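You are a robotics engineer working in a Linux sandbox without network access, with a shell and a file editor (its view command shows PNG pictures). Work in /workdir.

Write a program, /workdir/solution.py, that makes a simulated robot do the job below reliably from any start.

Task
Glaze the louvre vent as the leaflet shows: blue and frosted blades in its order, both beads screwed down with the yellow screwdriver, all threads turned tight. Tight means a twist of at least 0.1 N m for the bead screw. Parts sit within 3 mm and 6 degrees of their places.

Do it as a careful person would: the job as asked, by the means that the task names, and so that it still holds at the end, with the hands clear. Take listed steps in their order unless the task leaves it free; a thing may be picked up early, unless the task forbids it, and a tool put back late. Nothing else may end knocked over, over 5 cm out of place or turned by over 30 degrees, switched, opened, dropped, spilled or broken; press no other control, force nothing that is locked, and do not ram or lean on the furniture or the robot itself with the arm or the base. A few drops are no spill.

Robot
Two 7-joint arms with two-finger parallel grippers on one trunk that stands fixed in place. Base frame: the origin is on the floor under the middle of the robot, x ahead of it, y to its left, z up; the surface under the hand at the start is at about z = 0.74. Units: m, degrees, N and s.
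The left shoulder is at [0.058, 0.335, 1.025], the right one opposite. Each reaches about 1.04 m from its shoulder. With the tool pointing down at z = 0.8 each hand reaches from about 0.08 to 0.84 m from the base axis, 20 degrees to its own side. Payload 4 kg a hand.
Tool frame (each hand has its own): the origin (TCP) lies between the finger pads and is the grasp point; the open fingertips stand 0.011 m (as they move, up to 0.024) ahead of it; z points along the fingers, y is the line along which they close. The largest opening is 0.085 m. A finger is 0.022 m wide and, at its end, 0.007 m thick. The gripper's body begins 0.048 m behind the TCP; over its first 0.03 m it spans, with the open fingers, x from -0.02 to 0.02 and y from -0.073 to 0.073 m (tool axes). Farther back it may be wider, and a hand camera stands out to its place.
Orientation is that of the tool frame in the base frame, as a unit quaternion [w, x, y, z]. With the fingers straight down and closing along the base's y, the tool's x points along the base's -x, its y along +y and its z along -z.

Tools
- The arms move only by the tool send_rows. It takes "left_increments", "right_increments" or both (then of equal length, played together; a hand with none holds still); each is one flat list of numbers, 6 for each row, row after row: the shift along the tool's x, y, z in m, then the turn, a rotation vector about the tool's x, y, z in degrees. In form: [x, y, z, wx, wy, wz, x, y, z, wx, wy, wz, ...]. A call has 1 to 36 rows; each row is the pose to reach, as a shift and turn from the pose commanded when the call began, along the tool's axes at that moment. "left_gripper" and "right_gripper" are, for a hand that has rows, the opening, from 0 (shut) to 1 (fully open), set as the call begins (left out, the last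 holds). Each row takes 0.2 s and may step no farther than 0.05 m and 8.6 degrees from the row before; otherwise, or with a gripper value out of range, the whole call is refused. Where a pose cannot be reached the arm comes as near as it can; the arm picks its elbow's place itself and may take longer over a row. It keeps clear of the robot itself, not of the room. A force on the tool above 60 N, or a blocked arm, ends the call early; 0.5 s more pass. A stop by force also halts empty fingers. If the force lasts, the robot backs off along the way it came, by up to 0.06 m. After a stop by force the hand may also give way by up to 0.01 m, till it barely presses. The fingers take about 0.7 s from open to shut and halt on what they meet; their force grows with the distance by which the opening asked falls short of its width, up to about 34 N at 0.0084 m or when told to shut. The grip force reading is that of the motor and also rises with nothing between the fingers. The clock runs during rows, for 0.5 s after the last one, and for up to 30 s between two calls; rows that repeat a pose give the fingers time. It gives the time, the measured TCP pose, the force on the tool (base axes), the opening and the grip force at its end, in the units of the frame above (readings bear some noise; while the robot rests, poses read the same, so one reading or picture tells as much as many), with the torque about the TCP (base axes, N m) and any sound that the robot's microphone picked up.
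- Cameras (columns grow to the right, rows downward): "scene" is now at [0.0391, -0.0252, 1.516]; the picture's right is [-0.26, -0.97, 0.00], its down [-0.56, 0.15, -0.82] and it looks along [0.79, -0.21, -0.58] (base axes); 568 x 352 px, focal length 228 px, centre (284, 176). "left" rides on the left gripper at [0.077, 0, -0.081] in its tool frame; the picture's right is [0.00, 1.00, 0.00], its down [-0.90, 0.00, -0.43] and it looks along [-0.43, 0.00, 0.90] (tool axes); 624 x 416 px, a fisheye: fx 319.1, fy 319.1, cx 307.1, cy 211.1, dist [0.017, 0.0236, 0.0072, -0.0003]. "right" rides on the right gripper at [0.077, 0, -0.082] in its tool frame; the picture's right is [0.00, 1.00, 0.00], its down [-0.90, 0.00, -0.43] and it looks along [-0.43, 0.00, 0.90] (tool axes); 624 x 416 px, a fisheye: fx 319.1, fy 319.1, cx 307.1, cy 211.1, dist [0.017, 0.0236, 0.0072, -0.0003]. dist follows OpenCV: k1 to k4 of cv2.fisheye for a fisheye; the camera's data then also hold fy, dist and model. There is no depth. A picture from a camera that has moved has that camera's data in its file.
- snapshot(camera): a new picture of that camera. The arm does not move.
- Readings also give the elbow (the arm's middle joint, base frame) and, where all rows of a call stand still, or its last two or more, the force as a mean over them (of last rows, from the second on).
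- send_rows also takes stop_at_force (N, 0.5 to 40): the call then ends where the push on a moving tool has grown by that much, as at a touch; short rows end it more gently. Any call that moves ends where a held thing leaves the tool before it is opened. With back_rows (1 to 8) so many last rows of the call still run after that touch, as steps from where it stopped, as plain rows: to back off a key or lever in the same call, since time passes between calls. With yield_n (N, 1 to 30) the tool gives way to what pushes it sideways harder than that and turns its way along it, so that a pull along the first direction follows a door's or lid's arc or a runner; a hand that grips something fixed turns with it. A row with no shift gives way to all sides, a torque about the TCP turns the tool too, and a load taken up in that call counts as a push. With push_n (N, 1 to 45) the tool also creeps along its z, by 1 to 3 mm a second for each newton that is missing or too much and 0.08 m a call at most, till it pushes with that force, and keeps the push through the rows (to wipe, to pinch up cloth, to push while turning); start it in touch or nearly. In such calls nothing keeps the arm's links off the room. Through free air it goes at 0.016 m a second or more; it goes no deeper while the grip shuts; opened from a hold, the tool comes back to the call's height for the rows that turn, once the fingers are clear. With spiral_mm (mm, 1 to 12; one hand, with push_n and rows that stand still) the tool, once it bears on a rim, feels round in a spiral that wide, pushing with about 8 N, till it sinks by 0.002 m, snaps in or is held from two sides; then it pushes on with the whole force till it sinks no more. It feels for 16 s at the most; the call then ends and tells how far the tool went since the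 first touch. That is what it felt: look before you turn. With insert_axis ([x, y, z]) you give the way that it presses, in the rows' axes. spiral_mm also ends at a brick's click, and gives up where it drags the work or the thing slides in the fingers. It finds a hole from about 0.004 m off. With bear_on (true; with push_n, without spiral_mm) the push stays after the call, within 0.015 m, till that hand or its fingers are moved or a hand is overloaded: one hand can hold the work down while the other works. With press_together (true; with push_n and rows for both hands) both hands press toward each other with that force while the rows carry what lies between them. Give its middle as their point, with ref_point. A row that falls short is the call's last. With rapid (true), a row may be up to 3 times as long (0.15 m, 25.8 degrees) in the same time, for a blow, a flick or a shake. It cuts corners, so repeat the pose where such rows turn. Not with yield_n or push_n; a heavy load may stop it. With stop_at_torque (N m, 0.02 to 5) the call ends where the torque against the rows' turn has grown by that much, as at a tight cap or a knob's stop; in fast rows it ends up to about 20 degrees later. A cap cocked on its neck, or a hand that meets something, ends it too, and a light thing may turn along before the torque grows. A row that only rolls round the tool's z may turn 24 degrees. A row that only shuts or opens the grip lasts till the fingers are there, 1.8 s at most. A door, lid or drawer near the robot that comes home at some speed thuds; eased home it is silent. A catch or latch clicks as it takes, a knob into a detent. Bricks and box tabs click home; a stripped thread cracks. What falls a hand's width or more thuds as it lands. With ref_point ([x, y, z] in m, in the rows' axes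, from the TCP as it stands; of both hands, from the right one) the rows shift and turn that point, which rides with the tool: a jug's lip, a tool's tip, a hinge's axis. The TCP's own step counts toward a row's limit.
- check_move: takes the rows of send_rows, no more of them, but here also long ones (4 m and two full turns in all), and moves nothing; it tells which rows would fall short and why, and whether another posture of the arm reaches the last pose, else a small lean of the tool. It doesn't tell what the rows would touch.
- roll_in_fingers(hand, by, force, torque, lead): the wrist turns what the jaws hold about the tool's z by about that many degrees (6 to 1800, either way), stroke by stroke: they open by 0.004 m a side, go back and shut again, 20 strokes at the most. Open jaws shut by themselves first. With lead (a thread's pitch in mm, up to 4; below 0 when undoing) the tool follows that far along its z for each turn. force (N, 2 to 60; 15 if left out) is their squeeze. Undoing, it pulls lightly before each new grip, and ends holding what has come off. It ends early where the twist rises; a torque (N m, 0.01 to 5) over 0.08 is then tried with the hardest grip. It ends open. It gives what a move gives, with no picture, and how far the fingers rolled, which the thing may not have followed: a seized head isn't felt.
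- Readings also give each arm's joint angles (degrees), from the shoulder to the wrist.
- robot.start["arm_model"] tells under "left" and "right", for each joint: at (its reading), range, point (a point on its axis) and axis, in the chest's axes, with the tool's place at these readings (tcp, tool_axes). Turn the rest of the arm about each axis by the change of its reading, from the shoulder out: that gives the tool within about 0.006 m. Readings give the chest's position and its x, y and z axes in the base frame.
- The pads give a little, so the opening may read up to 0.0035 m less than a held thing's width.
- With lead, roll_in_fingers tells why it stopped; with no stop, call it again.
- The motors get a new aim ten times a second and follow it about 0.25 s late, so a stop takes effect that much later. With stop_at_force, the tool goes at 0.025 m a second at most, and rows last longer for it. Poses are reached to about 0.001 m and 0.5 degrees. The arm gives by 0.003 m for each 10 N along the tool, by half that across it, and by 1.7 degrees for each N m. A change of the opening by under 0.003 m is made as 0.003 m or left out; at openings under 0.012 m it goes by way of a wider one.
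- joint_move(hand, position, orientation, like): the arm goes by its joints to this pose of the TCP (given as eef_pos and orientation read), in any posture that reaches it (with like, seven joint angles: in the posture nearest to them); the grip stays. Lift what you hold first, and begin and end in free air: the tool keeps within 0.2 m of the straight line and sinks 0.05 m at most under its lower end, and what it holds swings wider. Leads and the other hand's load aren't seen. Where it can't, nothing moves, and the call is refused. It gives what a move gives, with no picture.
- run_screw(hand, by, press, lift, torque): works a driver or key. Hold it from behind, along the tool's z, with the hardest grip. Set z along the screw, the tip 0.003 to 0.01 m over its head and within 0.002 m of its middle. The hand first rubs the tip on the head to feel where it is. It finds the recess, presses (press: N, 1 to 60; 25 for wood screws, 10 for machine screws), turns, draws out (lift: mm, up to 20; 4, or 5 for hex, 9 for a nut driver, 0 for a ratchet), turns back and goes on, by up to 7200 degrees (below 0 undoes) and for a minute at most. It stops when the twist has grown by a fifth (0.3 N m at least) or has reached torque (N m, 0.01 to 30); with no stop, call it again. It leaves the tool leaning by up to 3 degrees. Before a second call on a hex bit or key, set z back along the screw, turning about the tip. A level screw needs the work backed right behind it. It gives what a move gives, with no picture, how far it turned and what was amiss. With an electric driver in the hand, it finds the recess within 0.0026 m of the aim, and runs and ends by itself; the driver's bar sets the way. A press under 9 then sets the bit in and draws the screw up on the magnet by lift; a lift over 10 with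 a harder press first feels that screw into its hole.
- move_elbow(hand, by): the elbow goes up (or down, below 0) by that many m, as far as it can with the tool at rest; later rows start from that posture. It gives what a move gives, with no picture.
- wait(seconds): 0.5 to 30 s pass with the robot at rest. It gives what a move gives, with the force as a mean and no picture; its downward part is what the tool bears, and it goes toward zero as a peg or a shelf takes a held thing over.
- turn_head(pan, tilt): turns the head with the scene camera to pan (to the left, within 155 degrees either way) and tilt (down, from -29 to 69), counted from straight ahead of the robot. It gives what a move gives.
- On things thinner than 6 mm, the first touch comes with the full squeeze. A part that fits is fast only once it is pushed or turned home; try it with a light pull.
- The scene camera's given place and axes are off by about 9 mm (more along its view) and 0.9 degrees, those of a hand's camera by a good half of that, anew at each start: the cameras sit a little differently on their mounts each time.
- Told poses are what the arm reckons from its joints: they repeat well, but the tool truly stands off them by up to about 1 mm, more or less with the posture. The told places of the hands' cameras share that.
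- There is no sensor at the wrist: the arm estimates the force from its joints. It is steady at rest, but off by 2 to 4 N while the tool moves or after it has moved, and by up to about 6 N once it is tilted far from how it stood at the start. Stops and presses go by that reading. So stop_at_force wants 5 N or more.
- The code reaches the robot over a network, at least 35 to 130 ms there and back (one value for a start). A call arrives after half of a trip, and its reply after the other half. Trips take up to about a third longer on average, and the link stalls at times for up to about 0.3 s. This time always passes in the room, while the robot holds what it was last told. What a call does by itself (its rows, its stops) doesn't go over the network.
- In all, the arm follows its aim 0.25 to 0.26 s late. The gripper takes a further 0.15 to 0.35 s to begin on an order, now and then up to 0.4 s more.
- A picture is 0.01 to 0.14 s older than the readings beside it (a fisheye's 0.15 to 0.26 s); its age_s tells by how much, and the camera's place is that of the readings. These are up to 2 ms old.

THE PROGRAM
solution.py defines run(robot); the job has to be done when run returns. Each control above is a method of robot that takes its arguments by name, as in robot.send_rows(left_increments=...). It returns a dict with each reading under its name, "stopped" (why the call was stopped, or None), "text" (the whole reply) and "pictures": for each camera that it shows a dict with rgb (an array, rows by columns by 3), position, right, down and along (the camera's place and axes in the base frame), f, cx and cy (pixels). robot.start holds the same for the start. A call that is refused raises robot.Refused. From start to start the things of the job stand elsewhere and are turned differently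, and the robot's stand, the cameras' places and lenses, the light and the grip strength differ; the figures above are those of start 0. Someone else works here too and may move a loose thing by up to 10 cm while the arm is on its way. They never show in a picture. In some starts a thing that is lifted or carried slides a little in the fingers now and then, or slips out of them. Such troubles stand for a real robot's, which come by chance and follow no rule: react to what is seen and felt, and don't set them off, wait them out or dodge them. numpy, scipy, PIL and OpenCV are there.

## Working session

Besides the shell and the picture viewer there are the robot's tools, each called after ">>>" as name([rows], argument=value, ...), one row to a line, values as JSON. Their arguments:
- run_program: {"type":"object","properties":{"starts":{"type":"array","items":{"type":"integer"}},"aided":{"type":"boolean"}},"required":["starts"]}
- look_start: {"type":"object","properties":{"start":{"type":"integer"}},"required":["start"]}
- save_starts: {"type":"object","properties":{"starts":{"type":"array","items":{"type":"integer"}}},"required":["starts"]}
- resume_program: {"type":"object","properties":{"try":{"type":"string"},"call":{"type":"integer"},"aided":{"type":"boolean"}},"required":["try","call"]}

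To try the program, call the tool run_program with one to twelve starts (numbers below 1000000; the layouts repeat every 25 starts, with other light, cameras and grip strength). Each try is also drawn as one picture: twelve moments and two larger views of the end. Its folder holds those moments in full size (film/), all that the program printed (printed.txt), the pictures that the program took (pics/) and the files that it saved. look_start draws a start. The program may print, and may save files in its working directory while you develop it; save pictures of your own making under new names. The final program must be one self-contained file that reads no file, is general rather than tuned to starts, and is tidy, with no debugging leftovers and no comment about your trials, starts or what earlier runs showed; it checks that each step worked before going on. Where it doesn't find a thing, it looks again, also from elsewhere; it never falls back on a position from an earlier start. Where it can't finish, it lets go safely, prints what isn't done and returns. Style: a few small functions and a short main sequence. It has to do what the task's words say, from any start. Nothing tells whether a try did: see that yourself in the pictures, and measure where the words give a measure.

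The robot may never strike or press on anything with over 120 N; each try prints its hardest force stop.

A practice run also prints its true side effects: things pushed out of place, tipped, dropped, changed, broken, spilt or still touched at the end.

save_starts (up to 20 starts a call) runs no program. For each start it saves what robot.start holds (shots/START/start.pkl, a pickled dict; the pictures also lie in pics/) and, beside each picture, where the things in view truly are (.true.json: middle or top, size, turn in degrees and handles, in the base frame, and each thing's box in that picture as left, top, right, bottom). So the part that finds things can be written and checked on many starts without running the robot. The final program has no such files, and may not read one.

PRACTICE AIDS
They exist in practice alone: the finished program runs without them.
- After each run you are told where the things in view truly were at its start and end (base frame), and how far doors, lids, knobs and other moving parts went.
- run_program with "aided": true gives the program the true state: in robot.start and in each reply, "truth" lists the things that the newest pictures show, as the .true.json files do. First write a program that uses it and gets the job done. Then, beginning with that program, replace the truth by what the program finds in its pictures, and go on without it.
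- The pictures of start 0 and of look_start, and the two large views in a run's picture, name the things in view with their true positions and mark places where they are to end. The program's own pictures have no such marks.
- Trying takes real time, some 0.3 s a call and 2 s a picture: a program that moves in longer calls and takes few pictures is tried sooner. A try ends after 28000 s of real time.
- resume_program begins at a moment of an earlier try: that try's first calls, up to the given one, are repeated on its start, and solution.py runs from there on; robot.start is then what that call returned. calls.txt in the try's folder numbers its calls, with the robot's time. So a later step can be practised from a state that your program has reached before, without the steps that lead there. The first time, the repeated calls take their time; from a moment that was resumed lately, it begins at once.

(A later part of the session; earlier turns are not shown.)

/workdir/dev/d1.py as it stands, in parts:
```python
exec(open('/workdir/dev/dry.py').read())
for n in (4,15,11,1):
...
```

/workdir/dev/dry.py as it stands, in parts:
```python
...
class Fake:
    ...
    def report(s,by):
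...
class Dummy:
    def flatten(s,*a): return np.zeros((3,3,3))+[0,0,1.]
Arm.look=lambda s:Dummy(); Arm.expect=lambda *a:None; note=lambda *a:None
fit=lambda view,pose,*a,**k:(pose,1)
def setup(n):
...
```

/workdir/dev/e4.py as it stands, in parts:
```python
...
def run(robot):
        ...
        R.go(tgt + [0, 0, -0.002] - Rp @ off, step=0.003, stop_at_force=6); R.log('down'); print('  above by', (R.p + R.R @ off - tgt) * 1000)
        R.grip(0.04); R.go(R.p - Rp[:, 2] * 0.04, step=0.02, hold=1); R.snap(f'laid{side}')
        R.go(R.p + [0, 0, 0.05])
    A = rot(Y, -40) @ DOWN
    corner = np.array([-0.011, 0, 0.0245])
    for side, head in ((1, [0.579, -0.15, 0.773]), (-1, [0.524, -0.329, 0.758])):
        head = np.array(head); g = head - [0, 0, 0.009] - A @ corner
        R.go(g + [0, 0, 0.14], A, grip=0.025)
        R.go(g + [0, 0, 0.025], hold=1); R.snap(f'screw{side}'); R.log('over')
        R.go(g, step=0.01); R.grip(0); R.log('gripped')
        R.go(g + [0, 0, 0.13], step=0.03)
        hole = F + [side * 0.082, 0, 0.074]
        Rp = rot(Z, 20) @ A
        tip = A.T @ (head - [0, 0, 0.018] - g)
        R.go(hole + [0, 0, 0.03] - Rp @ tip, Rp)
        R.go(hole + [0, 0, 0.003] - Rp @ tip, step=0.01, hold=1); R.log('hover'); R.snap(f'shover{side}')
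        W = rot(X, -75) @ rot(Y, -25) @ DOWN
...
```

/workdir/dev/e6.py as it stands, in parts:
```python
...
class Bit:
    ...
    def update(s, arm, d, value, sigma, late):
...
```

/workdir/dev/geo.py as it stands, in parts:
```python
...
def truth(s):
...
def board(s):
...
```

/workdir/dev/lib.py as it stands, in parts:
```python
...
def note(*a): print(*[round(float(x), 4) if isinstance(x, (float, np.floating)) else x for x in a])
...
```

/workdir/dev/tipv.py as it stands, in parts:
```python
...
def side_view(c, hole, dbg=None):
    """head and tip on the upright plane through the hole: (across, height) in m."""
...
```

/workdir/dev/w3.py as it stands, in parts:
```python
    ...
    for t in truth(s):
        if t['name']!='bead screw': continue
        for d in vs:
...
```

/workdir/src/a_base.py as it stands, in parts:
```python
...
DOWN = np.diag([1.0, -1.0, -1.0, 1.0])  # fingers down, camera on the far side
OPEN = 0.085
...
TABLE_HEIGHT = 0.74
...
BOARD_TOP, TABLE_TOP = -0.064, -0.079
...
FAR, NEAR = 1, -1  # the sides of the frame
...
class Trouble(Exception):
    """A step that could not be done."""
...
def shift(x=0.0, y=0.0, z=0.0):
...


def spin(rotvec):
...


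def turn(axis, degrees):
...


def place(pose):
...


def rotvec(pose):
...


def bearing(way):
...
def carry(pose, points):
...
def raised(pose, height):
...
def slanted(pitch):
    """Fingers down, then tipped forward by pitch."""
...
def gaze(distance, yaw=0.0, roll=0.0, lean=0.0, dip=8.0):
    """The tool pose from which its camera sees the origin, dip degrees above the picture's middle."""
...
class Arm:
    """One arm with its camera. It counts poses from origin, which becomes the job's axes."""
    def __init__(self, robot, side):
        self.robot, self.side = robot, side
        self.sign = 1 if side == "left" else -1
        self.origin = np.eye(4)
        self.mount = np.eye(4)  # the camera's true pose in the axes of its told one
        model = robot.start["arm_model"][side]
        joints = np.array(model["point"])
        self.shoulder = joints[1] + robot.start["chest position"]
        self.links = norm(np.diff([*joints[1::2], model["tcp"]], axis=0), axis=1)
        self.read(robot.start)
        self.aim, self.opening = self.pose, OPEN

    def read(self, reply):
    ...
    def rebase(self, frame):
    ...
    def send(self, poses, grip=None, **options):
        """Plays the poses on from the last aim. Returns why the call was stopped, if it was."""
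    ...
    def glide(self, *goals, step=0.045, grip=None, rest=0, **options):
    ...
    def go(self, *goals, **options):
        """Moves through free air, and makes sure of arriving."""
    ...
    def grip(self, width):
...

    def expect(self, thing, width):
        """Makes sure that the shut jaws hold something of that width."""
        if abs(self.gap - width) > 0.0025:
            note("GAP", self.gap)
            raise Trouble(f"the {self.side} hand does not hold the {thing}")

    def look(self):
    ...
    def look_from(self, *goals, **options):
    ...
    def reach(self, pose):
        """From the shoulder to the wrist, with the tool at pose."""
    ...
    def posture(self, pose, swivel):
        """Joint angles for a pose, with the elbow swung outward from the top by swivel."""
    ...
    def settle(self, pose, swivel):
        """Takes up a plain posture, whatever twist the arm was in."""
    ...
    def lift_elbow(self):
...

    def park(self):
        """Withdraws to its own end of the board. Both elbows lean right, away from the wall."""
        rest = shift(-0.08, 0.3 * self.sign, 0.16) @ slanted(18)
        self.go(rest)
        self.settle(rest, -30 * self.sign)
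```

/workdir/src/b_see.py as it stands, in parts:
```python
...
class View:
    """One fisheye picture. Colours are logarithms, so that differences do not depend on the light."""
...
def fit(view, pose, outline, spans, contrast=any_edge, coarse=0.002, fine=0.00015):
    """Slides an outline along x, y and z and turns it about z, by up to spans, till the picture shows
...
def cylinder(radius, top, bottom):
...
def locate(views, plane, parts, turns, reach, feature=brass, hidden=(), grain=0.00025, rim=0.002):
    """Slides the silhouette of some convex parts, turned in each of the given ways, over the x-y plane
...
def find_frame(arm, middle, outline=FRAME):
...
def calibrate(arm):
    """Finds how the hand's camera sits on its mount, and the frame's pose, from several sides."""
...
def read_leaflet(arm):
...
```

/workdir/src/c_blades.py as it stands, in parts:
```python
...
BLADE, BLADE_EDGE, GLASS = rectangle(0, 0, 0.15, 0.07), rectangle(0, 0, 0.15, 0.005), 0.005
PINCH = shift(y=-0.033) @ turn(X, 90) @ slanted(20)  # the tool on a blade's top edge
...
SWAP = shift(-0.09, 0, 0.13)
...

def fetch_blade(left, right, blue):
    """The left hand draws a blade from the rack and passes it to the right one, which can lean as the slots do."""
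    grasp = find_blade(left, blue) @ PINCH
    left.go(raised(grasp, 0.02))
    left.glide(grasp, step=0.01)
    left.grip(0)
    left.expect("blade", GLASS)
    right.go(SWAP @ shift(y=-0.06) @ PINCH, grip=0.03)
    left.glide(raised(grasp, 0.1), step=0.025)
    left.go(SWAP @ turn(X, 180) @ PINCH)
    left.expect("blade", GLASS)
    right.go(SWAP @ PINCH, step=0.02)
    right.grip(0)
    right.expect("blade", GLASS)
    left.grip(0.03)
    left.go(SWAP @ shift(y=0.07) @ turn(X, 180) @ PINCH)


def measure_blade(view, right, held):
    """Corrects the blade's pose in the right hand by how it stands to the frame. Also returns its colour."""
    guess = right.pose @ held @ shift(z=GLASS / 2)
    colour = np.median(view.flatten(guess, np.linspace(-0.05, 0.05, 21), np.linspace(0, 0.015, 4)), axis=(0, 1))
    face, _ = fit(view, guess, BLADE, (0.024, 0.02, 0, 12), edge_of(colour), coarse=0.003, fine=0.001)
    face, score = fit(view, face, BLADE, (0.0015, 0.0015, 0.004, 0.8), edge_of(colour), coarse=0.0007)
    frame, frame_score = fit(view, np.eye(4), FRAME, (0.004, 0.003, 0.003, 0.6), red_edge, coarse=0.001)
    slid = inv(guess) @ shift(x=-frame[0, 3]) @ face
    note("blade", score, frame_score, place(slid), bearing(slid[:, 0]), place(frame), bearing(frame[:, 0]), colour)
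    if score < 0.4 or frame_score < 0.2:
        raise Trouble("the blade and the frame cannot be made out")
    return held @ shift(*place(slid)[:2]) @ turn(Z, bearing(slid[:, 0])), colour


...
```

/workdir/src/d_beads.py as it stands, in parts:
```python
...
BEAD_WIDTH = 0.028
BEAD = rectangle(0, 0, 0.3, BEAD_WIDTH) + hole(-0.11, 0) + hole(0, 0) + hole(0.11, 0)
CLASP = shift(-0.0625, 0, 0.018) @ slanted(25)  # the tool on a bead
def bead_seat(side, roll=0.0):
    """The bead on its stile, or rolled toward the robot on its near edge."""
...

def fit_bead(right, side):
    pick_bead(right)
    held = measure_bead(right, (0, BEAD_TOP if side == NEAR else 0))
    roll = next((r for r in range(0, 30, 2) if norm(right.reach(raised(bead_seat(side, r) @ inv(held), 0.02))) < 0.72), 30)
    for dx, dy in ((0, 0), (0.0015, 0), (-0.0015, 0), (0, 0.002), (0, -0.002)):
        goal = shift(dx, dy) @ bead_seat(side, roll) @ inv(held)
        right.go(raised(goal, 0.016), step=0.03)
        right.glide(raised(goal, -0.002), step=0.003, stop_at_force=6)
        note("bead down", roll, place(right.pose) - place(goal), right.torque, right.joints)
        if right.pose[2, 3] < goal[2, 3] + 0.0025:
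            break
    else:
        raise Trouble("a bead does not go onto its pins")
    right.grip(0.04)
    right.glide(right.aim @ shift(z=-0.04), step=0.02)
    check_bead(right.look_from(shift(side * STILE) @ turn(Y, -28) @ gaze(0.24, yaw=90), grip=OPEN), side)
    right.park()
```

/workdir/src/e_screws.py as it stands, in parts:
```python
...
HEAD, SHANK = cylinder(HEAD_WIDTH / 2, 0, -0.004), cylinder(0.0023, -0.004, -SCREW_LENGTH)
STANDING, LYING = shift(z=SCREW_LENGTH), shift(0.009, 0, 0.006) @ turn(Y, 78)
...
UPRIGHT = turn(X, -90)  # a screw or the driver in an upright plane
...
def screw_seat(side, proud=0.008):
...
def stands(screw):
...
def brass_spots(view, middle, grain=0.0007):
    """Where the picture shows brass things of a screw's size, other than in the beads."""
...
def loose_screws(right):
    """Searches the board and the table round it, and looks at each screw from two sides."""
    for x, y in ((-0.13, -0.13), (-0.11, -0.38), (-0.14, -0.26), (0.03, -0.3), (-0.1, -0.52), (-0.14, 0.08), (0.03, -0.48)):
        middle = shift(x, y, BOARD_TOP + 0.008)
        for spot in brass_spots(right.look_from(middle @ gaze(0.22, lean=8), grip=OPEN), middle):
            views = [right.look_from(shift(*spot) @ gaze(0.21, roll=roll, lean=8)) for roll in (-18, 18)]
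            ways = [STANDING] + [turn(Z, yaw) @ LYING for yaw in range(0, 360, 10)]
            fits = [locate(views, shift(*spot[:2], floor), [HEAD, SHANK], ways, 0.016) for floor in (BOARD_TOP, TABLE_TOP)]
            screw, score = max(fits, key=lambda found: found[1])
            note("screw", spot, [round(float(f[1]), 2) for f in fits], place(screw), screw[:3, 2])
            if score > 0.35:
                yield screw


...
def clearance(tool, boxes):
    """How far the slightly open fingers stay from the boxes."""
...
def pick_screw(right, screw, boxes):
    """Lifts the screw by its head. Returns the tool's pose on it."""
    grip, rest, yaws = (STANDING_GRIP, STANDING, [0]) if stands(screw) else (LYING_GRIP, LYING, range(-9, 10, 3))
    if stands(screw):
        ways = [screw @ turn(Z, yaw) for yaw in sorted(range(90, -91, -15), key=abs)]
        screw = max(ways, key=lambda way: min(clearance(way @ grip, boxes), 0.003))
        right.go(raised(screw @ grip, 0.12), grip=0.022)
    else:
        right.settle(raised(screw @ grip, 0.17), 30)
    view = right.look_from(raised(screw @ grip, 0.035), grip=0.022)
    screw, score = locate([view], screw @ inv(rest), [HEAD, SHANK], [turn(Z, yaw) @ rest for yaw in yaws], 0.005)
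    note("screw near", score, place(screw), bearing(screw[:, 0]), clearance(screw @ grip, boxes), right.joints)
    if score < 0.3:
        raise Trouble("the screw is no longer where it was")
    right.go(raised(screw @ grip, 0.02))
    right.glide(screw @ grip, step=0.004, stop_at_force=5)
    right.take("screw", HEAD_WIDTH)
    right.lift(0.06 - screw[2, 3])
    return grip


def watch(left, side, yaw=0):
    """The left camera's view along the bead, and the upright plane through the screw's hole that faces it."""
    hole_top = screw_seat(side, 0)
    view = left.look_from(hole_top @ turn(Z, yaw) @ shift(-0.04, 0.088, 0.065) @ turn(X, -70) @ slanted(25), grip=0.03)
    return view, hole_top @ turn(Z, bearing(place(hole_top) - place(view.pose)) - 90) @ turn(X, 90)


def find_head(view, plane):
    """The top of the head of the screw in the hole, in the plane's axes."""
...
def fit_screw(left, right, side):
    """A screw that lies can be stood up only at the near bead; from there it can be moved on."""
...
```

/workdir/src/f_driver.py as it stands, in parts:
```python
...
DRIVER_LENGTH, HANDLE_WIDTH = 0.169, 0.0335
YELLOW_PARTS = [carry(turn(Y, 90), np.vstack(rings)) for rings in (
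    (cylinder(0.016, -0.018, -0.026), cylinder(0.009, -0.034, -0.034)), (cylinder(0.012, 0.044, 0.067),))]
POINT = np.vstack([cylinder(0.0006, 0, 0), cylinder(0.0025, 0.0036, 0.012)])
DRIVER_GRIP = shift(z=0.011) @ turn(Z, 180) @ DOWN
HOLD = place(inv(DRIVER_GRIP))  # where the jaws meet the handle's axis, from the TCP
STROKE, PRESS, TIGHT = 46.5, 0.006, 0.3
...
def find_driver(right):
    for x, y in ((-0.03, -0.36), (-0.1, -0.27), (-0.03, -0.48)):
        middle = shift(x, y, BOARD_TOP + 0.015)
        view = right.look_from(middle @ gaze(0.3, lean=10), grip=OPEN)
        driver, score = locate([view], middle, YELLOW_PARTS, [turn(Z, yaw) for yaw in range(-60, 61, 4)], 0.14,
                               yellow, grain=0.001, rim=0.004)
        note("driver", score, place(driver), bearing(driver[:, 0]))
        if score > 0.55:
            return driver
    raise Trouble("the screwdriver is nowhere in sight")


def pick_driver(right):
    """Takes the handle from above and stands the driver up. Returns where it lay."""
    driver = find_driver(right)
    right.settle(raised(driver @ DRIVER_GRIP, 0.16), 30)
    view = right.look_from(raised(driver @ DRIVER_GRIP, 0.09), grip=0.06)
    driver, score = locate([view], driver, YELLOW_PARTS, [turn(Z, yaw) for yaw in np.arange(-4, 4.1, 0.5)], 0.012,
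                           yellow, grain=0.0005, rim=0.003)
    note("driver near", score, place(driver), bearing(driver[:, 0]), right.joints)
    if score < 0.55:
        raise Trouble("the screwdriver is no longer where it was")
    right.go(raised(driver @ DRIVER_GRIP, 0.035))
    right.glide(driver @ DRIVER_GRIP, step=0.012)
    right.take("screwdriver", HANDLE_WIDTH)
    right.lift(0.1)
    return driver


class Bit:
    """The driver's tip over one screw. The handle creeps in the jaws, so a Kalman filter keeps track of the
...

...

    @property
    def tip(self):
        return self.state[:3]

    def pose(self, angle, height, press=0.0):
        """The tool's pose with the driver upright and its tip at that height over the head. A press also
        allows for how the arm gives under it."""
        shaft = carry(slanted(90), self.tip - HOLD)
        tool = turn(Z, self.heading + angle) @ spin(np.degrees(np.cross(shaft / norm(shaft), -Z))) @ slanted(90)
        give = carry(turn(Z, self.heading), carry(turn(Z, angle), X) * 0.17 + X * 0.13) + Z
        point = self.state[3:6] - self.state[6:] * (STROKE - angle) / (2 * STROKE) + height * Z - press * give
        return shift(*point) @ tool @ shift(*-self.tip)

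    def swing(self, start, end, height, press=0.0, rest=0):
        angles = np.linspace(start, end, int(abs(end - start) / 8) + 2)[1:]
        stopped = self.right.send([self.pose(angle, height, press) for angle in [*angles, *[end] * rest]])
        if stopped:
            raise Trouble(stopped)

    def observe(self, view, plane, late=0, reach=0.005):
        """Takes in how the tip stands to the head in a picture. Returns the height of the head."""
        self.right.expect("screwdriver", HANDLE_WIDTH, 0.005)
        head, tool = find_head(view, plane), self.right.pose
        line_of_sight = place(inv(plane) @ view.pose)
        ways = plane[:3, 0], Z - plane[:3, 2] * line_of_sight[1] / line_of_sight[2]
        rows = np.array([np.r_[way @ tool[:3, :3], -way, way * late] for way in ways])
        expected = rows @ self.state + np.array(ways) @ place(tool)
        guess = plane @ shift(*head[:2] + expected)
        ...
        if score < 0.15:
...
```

```bash
cd /workdir/src; python - <<'E'
import re
def sub(f,a,b,n=1):
    s=open(f).read(); assert a in s,(f,a); open(f,'w').write(s.replace(a,b) if n==0 else s.replace(a,b,n))
s=open('f_driver.py').read()
s=s[:s.index('    def swing(')]+'''    def play(self, poses):
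        stopped = self.right.send(poses)
        if stopped:
            raise Trouble(stopped)

    def swing(self, start, end, height, press=0.0, rest=0):
        angles = np.linspace(start, end, int(abs(end - start) / 8) + 2)[1:]
        self.play([self.pose(angle, height, press) for angle in [*angles, *[end] * rest]])

    def observe(self, view, plane, angle, reach=0.005):
        """Takes in how the tip stands to the head in a picture. Returns the height of the head."""
        self.right.expect("screwdriver", HANDLE_WIDTH, 0.005)
        head, tool, eye = find_head(view, plane), self.right.pose, place(inv(plane) @ view.pose)
        ways = np.array([plane[:3, 0], Z - plane[:3, 2] * eye[1] / eye[2]])
        rows = np.hstack([ways @ tool[:3, :3], -ways, ways * (STROKE - angle) / (2 * STROKE)])
        guess = plane @ shift(*head[:2] + rows @ self.state + ways @ place(tool))
        tip, score = locate([view], guess, [POINT], [UPRIGHT], reach, lambda image, _: -image[..., 0], grain=0.0002)
        note("see", int(angle), score, np.round(head[:2] * 1000, 1), np.round(place(inv(guess) @ tip)[:2] * 1000, 1), np.round(self.state * 1000, 1))
        if score < 0.15:
            raise Trouble("the screwdriver's tip cannot be made out")
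        gain = self.doubt @ rows.T @ inv(rows @ self.doubt @ rows.T + np.diag([0.0004, 0.001]) ** 2)
        self.state += gain @ place(inv(guess) @ tip)[:2]
        self.doubt -= gain @ rows @ self.doubt
        return head[1]

    def twist(self):
        """The mean of what the arm feels (it reads low while turning) and of what its lag tells."""
        lag = rotvec(self.right.pose @ inv(self.right.aim))[2]
        note("  twist", (self.right.torque[2] + 0.2 + lag / 1.7) / 2, self.right.torque[2], lag, np.round((carry(self.right.pose, self.tip) - self.state[3:6]) * 1000, 1), self.right.gap)
        return (self.right.torque[2] + 0.2 + lag / 1.7) / 2

    def stroke(self):
        """Sets the tip into the head, turns and draws it out. Returns the last angle and whether the screw is tight."""
        self.play([self.pose(STROKE, 0.002), self.pose(STROKE, -0.003), self.pose(STROKE, -0.003, PRESS)])
        angle, twist, tight = STROKE, 0.0, False
        while not tight and (angle > -STROKE or twist > TIGHT):
            start, angle = angle, angle - 7.5 if twist > TIGHT else max(angle - STROKE / 2, -STROKE)
            self.swing(start, angle, -0.003, PRESS)
            before, twist = twist, self.twist()
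            tight = twist > 2 * TIGHT or min(before, twist) > TIGHT
        angle += 4 * tight
        self.play([self.pose(angle, -0.003)] * (1 + 2 * tight) + [self.pose(angle, 0.004)] * 2)
        self.doubt += np.diag(np.square([0.7, 1.5, 1.5, 0.15, 0.15, 0.25, 0.1, 0.1, 0.1]) * 1e-6)
        return angle, tight


def drive_screw(left, right, side, tip):
    """Turns one screw tight, while the left camera watches. Returns where the tip now is in the hand."""
    bit = Bit(right, side, tip)
    right.go(bit.pose(0, 0.05))
    right.lift_elbow()
    right.go(bit.pose(STROKE, 0.016))
    for yaw in (0, 30):
        bit.observe(*watch(left, side, yaw), STROKE, reach=0.012)
    right.go(bit.pose(STROKE, 0.006))
    bit.observe(*watch(left, side), STROKE)
    bit.swing(STROKE, -STROKE, 0.005, rest=1)
    angle, tight = -STROKE, False
    for _ in range(32):
        height = bit.observe(*side_view(left, side), angle)
        if tight and height < 0.0062:
            break
        bit.swing(angle, STROKE, 0.004, rest=1)
        bit.observe(*side_view(left, side), STROKE)
        angle, tight = bit.stroke()
    else:
        raise Trouble("a screw does not come tight")
    note("tight", height, right.joints, left.joints)
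    left.park()
    right.go(bit.pose(0, 0.05))
    return bit.tip


def drive_screws(left, right, loose):
    """Takes up the driver, tightens the screws on the listed sides, striking each off, and puts it back."""
    home, tip = pick_driver(right), np.array([-DRIVER_LENGTH, 0, 0.023])
    aside = shift(-0.05, -0.25, 0.27) @ turn(Z, 10) @ slanted(90)
    right.settle(raised(home @ DRIVER_GRIP, 0.28), 30)
    right.settle(aside, 20)
    while loose:
        tip = drive_screw(left, right, loose[0], tip)
        loose.pop(0)
        lean = spin(np.degrees(np.cross(-X, (tip - HOLD) / norm(tip - HOLD))))
        right.source = home @ shift(DRIVER_LENGTH) @ turn(Z, 180) @ DOWN @ inv(shift(*tip) @ lean)
    right.go(aside)
    right.put_back()
    back = find_driver(right)
    note("driver back", place(inv(home) @ back), bearing((inv(home) @ back)[:, 0]))
    if norm(place(inv(home) @ back)) > 0.03:
        raise Trouble("the screwdriver does not lie in its place")


'''
open('f_driver.py','w').write(s)
sub('e_screws.py','''def watch(left, side, yaw=0):
    """The left camera's view along the bead, and the upright plane through the screw's hole that faces it."""
    hole_top = screw_seat(side, 0)
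    view = left.look_from(hole_top @ turn(Z, yaw) @ shift(-0.04, 0.088, 0.065) @ turn(X, -70) @ slanted(25), grip=0.03)
    return view, hole_top @ turn(Z, bearing(place(hole_top) - place(view.pose)) - 90) @ turn(X, 90)
''','''def side_view(left, side):
    """The left camera's picture, and the upright plane through the screw's hole that faces it."""
    view, mouth = left.look(), screw_seat(side, 0)
    return view, mouth @ turn(Z, bearing(place(mouth) - place(view.pose)) - 90) @ turn(X, 90)


def watch(left, side, yaw=0):
    post = shift(-0.04, 0.088, 0.065) @ turn(X, -70) @ slanted(25)
    left.go(screw_seat(side, 0) @ turn(Z, yaw) @ post, grip=0.03, rest=1)
    return side_view(left, side)
''')
sub('a_base.py','''    def expect(self, thing, width):
        """Makes sure that the shut jaws hold something of that width."""
        if abs(self.gap - width) > 0.0025:
            note("GAP", self.gap)
            raise Trouble(f"the {self.side} hand does not hold the {thing}")
''','''    @property
    def holding(self):
        return self.opening == 0 and self.gap > 0.002

    def expect(self, thing, width, slack=0.0025):
        """Makes sure that the shut jaws hold something of that width."""
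        if abs(self.gap - width) > slack:
            note("GAP", self.gap)
            raise Trouble(f"the {self.side} hand does not hold the {thing}")

    def take(self, thing, width):
        self.source = self.aim
        self.grip(0)
        self.expect(thing, width)

    def lift(self, height):
        self.go(raised(self.pose, height), step=0.025)

    def put_back(self):
        """Lowers the held thing to where it came from, till it touches, and lets go."""
        self.settle(raised(self.source, max(0.15, self.pose[2, 3])), -30 * self.sign)
        self.glide(raised(self.source, 0.02))
        self.glide(raised(self.source, -0.006), step=0.004, stop_at_force=6)
        self.grip(self.gap + 0.016)
        self.glide(raised(self.pose, 0.02), step=0.01)
        self.withdraw()
''')
sub('a_base.py','''    def park(self):
        """Withdraws to its own end of the board. Both elbows lean right, away from the wall."""
        rest = shift(-0.08, 0.3 * self.sign, 0.16) @ slanted(18)
        self.go(rest)
        self.settle(rest, -30 * self.sign)
''','''    def park(self):
        """Goes to its own end of the board. Both elbows lean right, away from the wall."""
        self.go(self.rest)
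        self.settle(self.rest, -30 * self.sign)

    def withdraw(self):
        """Rises clear of the work, from any pose, and goes to its rest."""
        self.aim = self.pose
        self.glide(raised(self.pose, np.clip(0.15 - self.pose[2, 3], 0.02, 0.25)), step=0.03)
        self.settle(self.rest, -30 * self.sign)
''')
sub('a_base.py','''        self.aim, self.opening = self.pose, OPEN
''','''        self.aim, self.opening, self.source = self.pose, OPEN, None
        self.rest = shift(-0.08, 0.3 * self.sign, 0.16) @ slanted(18)
''')
sub('c_blades.py','''    left.grip(0)
    left.expect("blade", GLASS)
    right.go(SWAP @ shift(y=-0.06) @ PINCH, grip=0.03)
    left.glide(raised(grasp, 0.1), step=0.025)
''','''    left.take("blade", GLASS)
    right.go(SWAP @ shift(y=-0.06) @ PINCH, grip=0.03)
    left.lift(0.1)
''')
sub('c_blades.py','''    right.grip(0)
    right.expect("blade", GLASS)
    left.grip(0.03)''','''    right.take("blade", GLASS)
    right.source = None
    left.grip(0.03)''')
sub('c_blades.py','frame_score < 0.2','frame_score < 0.1')
sub('c_blades.py','(0.0015, 0.0015, 0.004, 0.8)','(0.0015, 0.0015, 0.007, 0.8)')
sub('c_blades.py','''    fetch_blade(left, right, blue)
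    seat''','''    if not right.holding:
        fetch_blade(left, right, blue)
    seat''')
sub('d_beads.py','''    right.grip(0)
    right.expect("bead", BEAD_WIDTH)
    right.glide(raised(bead @ CLASP, 0.13), step=0.025)''','''    right.take("bead", BEAD_WIDTH)
    right.lift(0.13)''')
sub('d_beads.py','def fit_bead(right, side):','def fit_bead(left, right, side):')
E
cat > g_main.py <<'E'
# ---------------------------------------------------------------- the job

def survey(left, right):
    """Finds the frame, checks both hand cameras against it and returns the leaflet's order."""
    frame = find_frame(right, inv(right.origin) @ shift(0.72, 0, TABLE_HEIGHT - TABLE_TOP))
    right.rebase(frame)
    left.rebase(inv(left.origin) @ right.origin)
    left.park()
    calibrate(right)
    order = read_leaflet(right)
    right.park()
    calibrate(left)
    left.park()
    return order


def clear_away(left, right):
    for arm in (left, right):
        arm.withdraw()
        if arm.holding and arm.source is not None:
            arm.put_back()


def persist(left, right, name, step, *details):
    """Does one step; after any trouble it clears the hands away and starts the step afresh."""
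    for _ in range(4):
        try:
            return step(left, right, *details)
        except Trouble as trouble:
            print(f"{name}: {trouble}")
            note("TROUBLE", name, trouble)
            clear_away(left, right)
    raise Trouble(name)


def run(robot):
    left, right = Arm(robot, "left"), Arm(robot, "right")
    left.settle(shift(0.56, 0.2, 1.04) @ slanted(30), -35)
    right.settle(shift(0.56, -0.22, 1.06) @ slanted(35), 30)
    order = survey(left, right)
    for number, blue in enumerate(order):
        persist(left, right, f"blade {number + 1}", fit_blade, number, blue)
    left.park()
    right.park()
    for side, name in ((FAR, "far"), (NEAR, "near")):
        persist(left, right, f"{name} bead", fit_bead, side)
    for side, name in ((FAR, "far"), (NEAR, "near")):
        persist(left, right, f"{name} screw", fit_screw, side)
    persist(left, right, "tightening", drive_screws, [FAR, NEAR])
    right.park()


E
cd ..; sed -i "s#\[a-e\]_#[a-g]_#" dev/lib.py
cat > dev/s2.py <<'E'
exec(open('/workdir/dev/lib.py').read())
# old data: screws from above, side views
d=pickle.load(open('/workdir/dev/board.pkl','rb'))
for s,(F,L) in d.items():
    V=[]
    for c in L:
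        v=View.__new__(View); v.__dict__.update(c); v.pose=inv(F)@v.pose; V.append(v)
    t=time.time(); dr,sc=locate([V[0]],shift(-0.03,-0.36,-0.049),YELLOW_PARTS,[turn(Z,y) for y in range(-60,61,4)],0.14,yellow,grain=0.001,rim=0.004)
    print(s,'driver',place(dr),bearing(dr[:,0]),sc,time.time()-t)
    for spot in brass_spots(V[1],shift(-0.11,-0.33,BOARD_TOP+0.008)):
        t=time.time()
        ways=[STANDING]+[turn(Z,yaw)@LYING for yaw in range(0,360,10)]
        fits=[locate(V,shift(*spot[:2],floor),[HEAD,SHANK],ways,0.016) for floor in (BOARD_TOP,TABLE_TOP)]
        sc,score=max(fits,key=lambda f:f[1])
        print('  ',spot,[round(float(f[1]),2) for f in fits],carry(sc,[0,0,-0.009]),sc[:3,2],round(time.time()-t,2))
from types import SimpleNamespace as NS
F=shift(0.72,-0.05,0.819)
def sv(c,side):
    l=NS(look=lambda:View(c,F,np.eye(4))); return side_view(l,side)
d=pickle.load(open('/workdir/runs/009_start0/pics.pkl','rb'))
for side in (1,-1):
    view,plane=sv(d[f'swatch{side}'],side)
    seen,ss=fit(view,bead_seat(side),BEAD,(0,0.008,0.006,1),red_edge)
    tip,ts=locate([view],plane@shift(y=0.003),[cylinder(0.0023,0.008,0)],[UPRIGHT],0.008,hidden=[cylinder(0.006,0.02,0.008)],grain=0.0002)
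    print(side,ss,place(seen),ts,place(tip)); view,plane=sv(d[f'sinl{side}'],side)
    print(locate([view], plane @ shift(y=0.006), [HEAD], [UPRIGHT], 0.008, hidden=[cylinder(0.003, 0.02, -0.02)], grain=0.0002)[1],find_head(view,plane))
d=pickle.load(open('/workdir/runs/015_start0/pics.pkl','rb'))
for k in ['y30','y0','A','B','A0','B0','A1','B1','A2','B2','A13','B13','A14','B14','A17','B17']:
    view,plane=sv(d[k],1); plane=shift(-0.005)@plane; t=time.time()
    hs=locate([view], plane @ shift(y=0.006), [HEAD], [UPRIGHT], 0.006, hidden=[cylinder(0.003, 0.02, -0.02)], grain=0.0002)[1]
    h=find_head(view,plane); g=plane@shift(h[0],h[1]+0.004)
    tip,sc=locate([view],g,[POINT],[UPRIGHT],0.005,lambda image,_:-image[...,0],grain=0.0002)
    print(k,round(float(hs),2),h[:2]*1e3,(place(inv(plane)@tip)-h)[:2]*1e3,round(float(sc),2),round(time.time()-t,2))
E
python dev/s2.py
```

```text
1 driver [-0.047 -0.358 -0.049] 0.0 0.63399434 0.09314608573913574
   [-0.1984 -0.341  -0.056 ] [0.43, 0.53] [-0.2021 -0.3415 -0.0749] [-0.9781  0.      0.2079] 0.57
4 driver [-0.048 -0.361 -0.049] 0.0 0.62454385 0.07301831245422363
   [-0.0582 -0.4019 -0.056 ] [0.57, 0.43] [-0.0605 -0.3997 -0.055 ] [0. 0. 1.] 0.57
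   [-0.1091 -0.3601 -0.056 ] [0.57, 0.52] [-0.1106 -0.3586 -0.055 ] [0. 0. 1.] 0.57
6 driver [-0.049 -0.36  -0.049] 0.0 0.62321377 0.06882381439208984
   [-0.1977 -0.1912 -0.056 ] [0.32, 0.34] [-0.1997 -0.1779 -0.0749] [-0.9781  0.      0.2079] 0.56
22 driver [-0.051 -0.359 -0.049] 0.0 0.64099526 0.0709531307220459
   [-0.1919 -0.4235 -0.056 ] [0.31, 0.35] [-0.1943 -0.4311 -0.0749] [-0.7493 -0.6287  0.2079] 0.55
1 0.35991108 [ 0.0764 -0.      0.0085] 0.5018042 [0.0762 0.     0.013 ]
0.72739434 [0.005  0.0098 0.    ]
-1 0.4222542 [-0.0881  0.      0.0167] 0.6045536 [-0.0872 -0.      0.0142]
0.78473336 [0.0056 0.0092 0.    ]
y30 0.73 [1.4 9.8] [-0.2  7.2] 0.78 0.02
y0 0.78 [0.6 9.2] [-0.8  7.2] 0.62 0.02
A 0.78 [0.6 9. ] [-2.   3.8] 0.81 0.02
B 0.78 [0.8 9. ] [-0.4  4.6] 0.64 0.02
A0 0.79 [0.8 9.2] [-0.4  3.8] 0.82 0.02
B0 0.78 [0.8 8.6] [0.8 4.8] 0.69 0.02
A1 0.8 [0.6 8.8] [-0.2  4. ] 0.8 0.02
B1 0.8 [0.6 8.6] [1.  4.8] 0.66 0.02
A2 0.79 [0.8 8.6] [-0.6  4.8] 0.81 0.02
B2 0.8 [0.6 8.6] [1.8 4.2] 0.65 0.02
A13 0.73 [0.8 6.8] [-0.4  4.6] 0.79 0.02
B13 0.71 [1.  6.6] [1.4 4. ] 0.62 0.02
A14 0.69 [0.8 6.8] [-1.6  5.8] 0.85 0.02
B14 0.72 [0.8 6.4] [0.6 5. ] 0.63 0.02
A17 0.74 [0.6 6.2] [0.2 5. ] 0.83 0.02
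B17 0.72 [0.8 6.4] [0.8 5. ] 0.65 0.02
```

```bash
cd /workdir; sed -i 's/ways, 0.016) for floor/ways, 0.02) for floor/; s/if score > 0.35:/if score > 0.25:/; s/    if score < 0.3:/    if score < 0.25:/' src/e_screws.py; sed -i 's/score > 0.55/score > 0.45/; s/score < 0.55/score < 0.45/' src/f_driver.py
cat > dev/d2.py <<'E'
exec(open('/workdir/dev/dry.py').read())
print(start(0)['arm_model']['right']['range'])
def look(s):
    d=Dummy(); d.pose=s.pose@shift(0.077,0,-0.082); return d
Arm.look=look
locate=lambda views,plane,parts,turns,*a,**k:(plane@turns[len(turns)//2],1)
find_head=lambda v,p:np.array([0,0.005,0])
def stroke(s):
    s.swing(STROKE,-STROKE,-0.003,PRESS); s.k=getattr(s,'k',0)+1; return -STROKE,s.k>2
Bit.stroke=stroke
fd=find_driver
def find_driver(right): fd(right); return shift(-0.047,-0.36,-0.049)
for n in map(int,sys.argv[1:]):
    r,left,right,by=setup(n); bx=board(n)[0]; print(n,board(n))
    left.park(); right.park(); r.log=[]
    S=[]
    for t in truth(n):
        if t['name']=='bead screw':
            c=np.array(t['centre'])-[bx+0.025,by,0.819]
            S.append(shift(*c[:2],c[2]-0.009)@STANDING if t['tilt']<30 else shift(*c[:2],TABLE_TOP)@turn(Z,180 if n!=22 else -140)@LYING)
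    S.sort(key=lambda s:not stands(s))
    for side,s in zip((FAR,NEAR),S):
        r.tag=f'screw{side}'
        def find_screw(right,side):
            for x,y in ((-0.13,-0.13),(-0.11,-0.38)): right.go(shift(x,y,-0.056)@gaze(0.22,lean=8))
            for roll in (-18,18): right.go(shift(*s[:2,3],-0.056)@gaze(0.21,roll=roll,lean=8))
            return s
        fit_screw(left,right,side)
    ds=drive_screw
    def drive_screw(l,rr,side,tip):
        r.tag=f'drive{side}'; out=ds(l,rr,side,tip); r.tag='back'; return out
    r.tag='pickd'; drive_screws(left,right,[FAR,NEAR]); drive_screw=ds
    r.report(by)
E
python dev/d2.py 4 11 22 16 2>&1 | tail -60
```

```text
[[-175.0, 175.0], [-126.0, 126.0], [-175.0, 175.0], [2.0, 145.0], [-175.0, 175.0], [-117.0, 117.0], [-175.0, 175.0]]
4 (0.695, -0.15)
Traceback (most recent call last):
  File "/workdir/dev/d2.py", line 28, in <module>
    fit_screw(left,right,side)
    ~~~~~~~~~^^^^^^^^^^^^^^^^^
  File "/workdir/src/e_screws.py", line 154, in fit_screw
    grip = pick_screw(right, find_screw(right, side), boxes)
  File "/workdir/src/e_screws.py", line 76, in pick_screw
    right.go(raised(screw @ grip, 0.12), grip=0.022)
    ~~~~~~~~^^^^^^^^^^^^^^^^^^^^^^^^^^^^^^^^^^^^^^^^
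  File "/workdir/src/a_base.py", line 146, in go
    raise Trouble(f"the {self.side} hand cannot reach its place")
Trouble: the right hand cannot reach its place
```

```bash
cd /workdir; cat > dev/s3.py <<'E'
exec(open('/workdir/dev/lib.py').read())
boxes=FIXTURES+[(shift(-0.047,-0.36,-0.049)@shift(0.02,0,0.016),0.055,0.017)]
yaws=sorted(range(90,-91,-15),key=abs)
for n in range(25):
    bx,by=board(n)
    for t in truth(n):
        if t['name']=='bead screw' and t['tilt']<30:
            c=np.array(t['centre'])-[bx+0.025,by,0.819]; s=shift(*c[:2],c[2]-0.009)@STANDING
            cl=[clearance(s@turn(Z,y)@STANDING_GRIP,boxes) for y in yaws]
            k=int(np.argmax(np.minimum(cl,0.003)))
            if k or cl[0]<0.003: print(n,np.round(c*1e3),yaws[k],round(cl[k]*1e3,1),round(cl[0]*1e3,1))
E
python dev/s3.py; sed -i 's/note=lambda \*a:None/note=lambda *a:print(*a) if a[0]=="MISS" else None/' dev/dry.py; python dev/d2.py 4 2>&1 | grep MISS
```

```text
0 [-196. -279.  -70.] 0 2.7 2.7
4 [ -60. -399.  -55.] 90 6.5 0.0
5 [ -52. -429.  -70.] -90 5.4 -4.1
6 [-197. -110.  -70.] 0 2.7 2.7
10 [ -81. -323.  -55.] -75 5.6 -0.0
15 [-199. -199.  -70.] 0 2.7 2.7
16 [-199. -394.  -70.] 0 2.7 2.7
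16 [-167. -428.  -70.] -90 5.4 -4.1
24 [ -81. -398.  -55.] 75 5.6 1.0
MISS right [-0.0056  0.0056 -0.0023] [ 0.0618 -0.2724 -0.0641] [-34.4201  80.6159 -77.0254   0.7108  41.2887 117.6633 111.8691]
MISS right [-0.0065  0.0054 -0.0024] [ 0.1964 -0.3617  0.0088] [-31.2182  81.1844 -79.3964  -6.6992  45.6462 120.5804 115.2215]
MISS right [-0.0209  0.0157 -0.0071] [ 0.8634 -1.0016  0.1716] [-22.4722  82.51   -77.4834 -27.193   49.7878 128.7016 124.8253]
```

```bash
cd /workdir; python - <<'E'
s=open('src/e_screws.py').read()
s=s.replace('sorted(range(90, -91, -15), key=abs)','sorted(range(-90, 91, 15), key=abs)').replace('min(clearance(way @ grip, boxes), 0.003))','min(clearance(way @ grip, boxes), 0.003, 0.71 - norm(right.reach(way @ grip))))')
open('src/e_screws.py','w').write(s)
E
python dev/d2.py 4 11 22 16 2>&1 | tail -60
```

```text
/workdir/src/a_base.py:198: RuntimeWarning: invalid value encountered in sqrt
  elbow = ahead * along + np.sqrt(upper ** 2 - ahead ** 2) * up
numpy/linalg/_linalg.py:2431: RuntimeWarning: invalid value encountered in det
  r = _umath_linalg.det(a, signature=signature)
[[-175.0, 175.0], [-126.0, 126.0], [-175.0, 175.0], [2.0, 145.0], [-175.0, 175.0], [-117.0, 117.0], [-175.0, 175.0]]
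4 (0.695, -0.15)
  screw1  l elbow y-by 0.30..0.41 z>1.22 span 0.56..0.586 q 12:46 36:62 -1:45 75:82 -107:-26 43:56 0:56
  screw1  r elbow y-by -0.52..-0.12 z>1.24 span 0.36..0.614 q -71:14 24:60 -61:15 68:123 31:67 13:64 -108:10
  screw-1 l elbow y-by 0.31..0.40 z>1.29 span 0.43..0.571 q 19:44 32:51 3:43 80:111 -128:-24 35:62 -1:82
  screw-1 r elbow y-by -0.51..-0.10 z>1.27 span 0.36..0.562 q -76:22 24:55 -63:8 81:123 32:76 -18:36 -60:4
  pickd   r elbow y-by -0.37..-0.17 z>1.21 span 0.42..0.668 q -53:5 27:64 -43:-10 49:112 24:35 5:81 -181:2
  drive1  l elbow y-by 0.28..0.42 z>1.22 span 0.49..0.587 q 10:44 36:63 -6:42 75:97 -176:-23 41:56 -2:92
  drive1  r elbow y-by -0.35..0.01 z>1.23 span 0.34..0.593 q -41:34 38:61 -35:-2 73:126 -75:91 -83:-51 -48:48
  drive-1 l elbow y-by 0.25..0.40 z>1.29 span 0.36..0.571 q 18:46 32:51 1:43 80:123 -193:-23 35:64 -2:100
  drive-1 r elbow y-by -0.30..0.00 z>1.28 span 0.28..0.452 q -21:37 31:53 -31:-1 105:137 -75:85 -102:-58 -29:30
  back    r elbow y-by -0.38..-0.22 z>1.23 span 0.29..0.684 q -57:-10 33:61 -51:-19 43:136 3:33 -73:89 -182:13
11 (0.745, 0.05)
Traceback (most recent call last):
  File "/workdir/dev/d2.py", line 32, in <module>
    r.tag='pickd'; drive_screws(left,right,[FAR,NEAR]); drive_screw=ds
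                   ~~~~~~~~~~~~^^^^^^^^^^^^^^^^^^^^^^^
  File "/workdir/src/f_driver.py", line 147, in drive_screws
    right.settle(raised(home @ DRIVER_GRIP, 0.28), 30)
    ~~~~~~~~~~~~^^^^^^^^^^^^^^^^^^^^^^^^^^^^^^^^^^^^^^
  File "/workdir/src/a_base.py", line 215, in settle
    like=self.posture(pose, swivel).tolist()))
         ~~~~~~~~~~~~^^^^^^^^^^^^^^
  File "/workdir/src/a_base.py", line 203, in posture
    angles = np.r_[euler(axes[0]), np.degrees(np.arccos(first @ second)),
                   ~~~~~^^^^^^^^^
  File "/workdir/src/a_base.py", line 202, in <lambda>
    euler = lambda matrix: Rotation.from_matrix(matrix).as_euler("ZYZ", degrees=True)
                           ~~~~~~~~~~~~~~~~~~~~^^^^^^^^
  File "scipy/spatial/transform/_rotation.pyx", line 1159, in scipy.spatial.transform._rotation.Rotation.from_matrix
numpy.linalg.LinAlgError: SVD did not converge
```

```bash
cd /workdir; cat > dev/d3.py <<'E'
exec(open('/workdir/dev/dry.py').read())
for n in (4,3,15,0,11,1):
    r,left,right,by=setup(n); print(n,board(n))
    for h in (0,0.16):
        P=raised(shift(-0.047,-0.36,-0.049)@DRIVER_GRIP,h)
        print(h,round(norm(right.reach(P)),3),' | '.join(' '.join(f'{v:.0f}' for v in right.posture(P,sw)[4:]) for sw in (-30,-15,0,15,30,45,60)))
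    P=shift(-0.2,-0.3,-0.05)@turn(Z,180)@DOWN
    print('ly',round(norm(right.reach(P)),3),' | '.join(' '.join(f'{v:.0f}' for v in right.posture(P,sw)[4:]) for sw in (-30,-15,0,15,30,45,60)))
E
python dev/d3.py
```

```text
4 (0.695, -0.15)
0 0.644 -33 67 -146 | -17 63 -155 | 0 62 -164 | 17 63 -173 | 33 67 178 | 48 72 171 | 61 79 166
0.16 0.679 -28 86 -151 | -14 84 -157 | 0 83 -164 | 14 84 -171 | 28 86 -177 | 42 90 178 | 55 95 173
ly 0.48 -43 47 -130 | -24 39 -145 | 0 37 -166 | 24 39 173 | 43 47 158 | 57 57 147 | 68 68 140
3 (0.745, -0.1)
0 0.678 -31 73 -156 | -16 70 -162 | 0 69 -169 | 16 70 -176 | 31 73 177 | 46 77 172 | 60 82 168
0.16 0.712 -28 94 -161 | -14 92 -165 | 0 92 -169 | 14 92 -174 | 28 94 -178 | 42 96 179 | 56 100 176
ly 0.517 -40 50 -141 | -22 44 -155 | 0 42 -173 | 22 44 170 | 40 50 155 | 55 59 145 | 67 70 139
15 (0.745, -0.1)
0 0.679 -31 73 -156 | -16 70 -162 | 0 69 -169 | 16 70 -176 | 31 73 177 | 46 77 172 | 60 82 168
0.16 0.712 -28 94 -161 | -14 92 -165 | 0 92 -169 | 14 92 -174 | 28 94 -178 | 42 96 179 | 56 100 176
ly 0.518 -40 50 -141 | -22 44 -155 | 0 42 -173 | 22 44 170 | 40 50 155 | 55 59 145 | 67 70 139
0 (0.695, -0.05)
0 0.623 -34 64 -153 | -17 60 -162 | 0 58 -173 | 17 60 176 | 34 64 167 | 49 70 159 | 62 77 154
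0.16 0.659 -28 83 -158 | -14 80 -165 | 0 79 -173 | 14 80 179 | 28 83 172 | 42 87 166 | 55 93 161
ly 0.465 -44 45 -140 | -25 38 -156 | 0 35 -178 | 25 38 160 | 44 45 144 | 58 56 133 | 69 67 126
11 (0.745, 0.05)
0 0.664 -32 70 -167 | -16 67 -174 | 0 66 178 | 16 67 170 | 32 70 163 | 47 75 157 | 61 81 152
0.16 0.698 -28 90 -172 | -14 88 -177 | 0 88 178 | 14 88 172 | 28 90 167 | 42 93 163 | 56 97 159
ly 0.517 -40 50 -157 | -22 44 -172 | 0 42 171 | 22 44 153 | 40 50 139 | 55 59 129 | 67 70 122
1 (0.695, 0.05)
0 0.617 -34 63 -162 | -18 59 -171 | 0 57 178 | 18 59 167 | 34 63 157 | 49 69 149 | 62 77 144
0.16 0.654 -28 82 -167 | -14 79 -174 | 0 78 178 | 14 79 170 | 28 82 162 | 42 87 156 | 54 93 150
ly 0.471 -44 46 -153 | -24 38 -169 | 0 36 169 | 24 38 148 | 44 46 132 | 58 56 121 | 68 68 115
```

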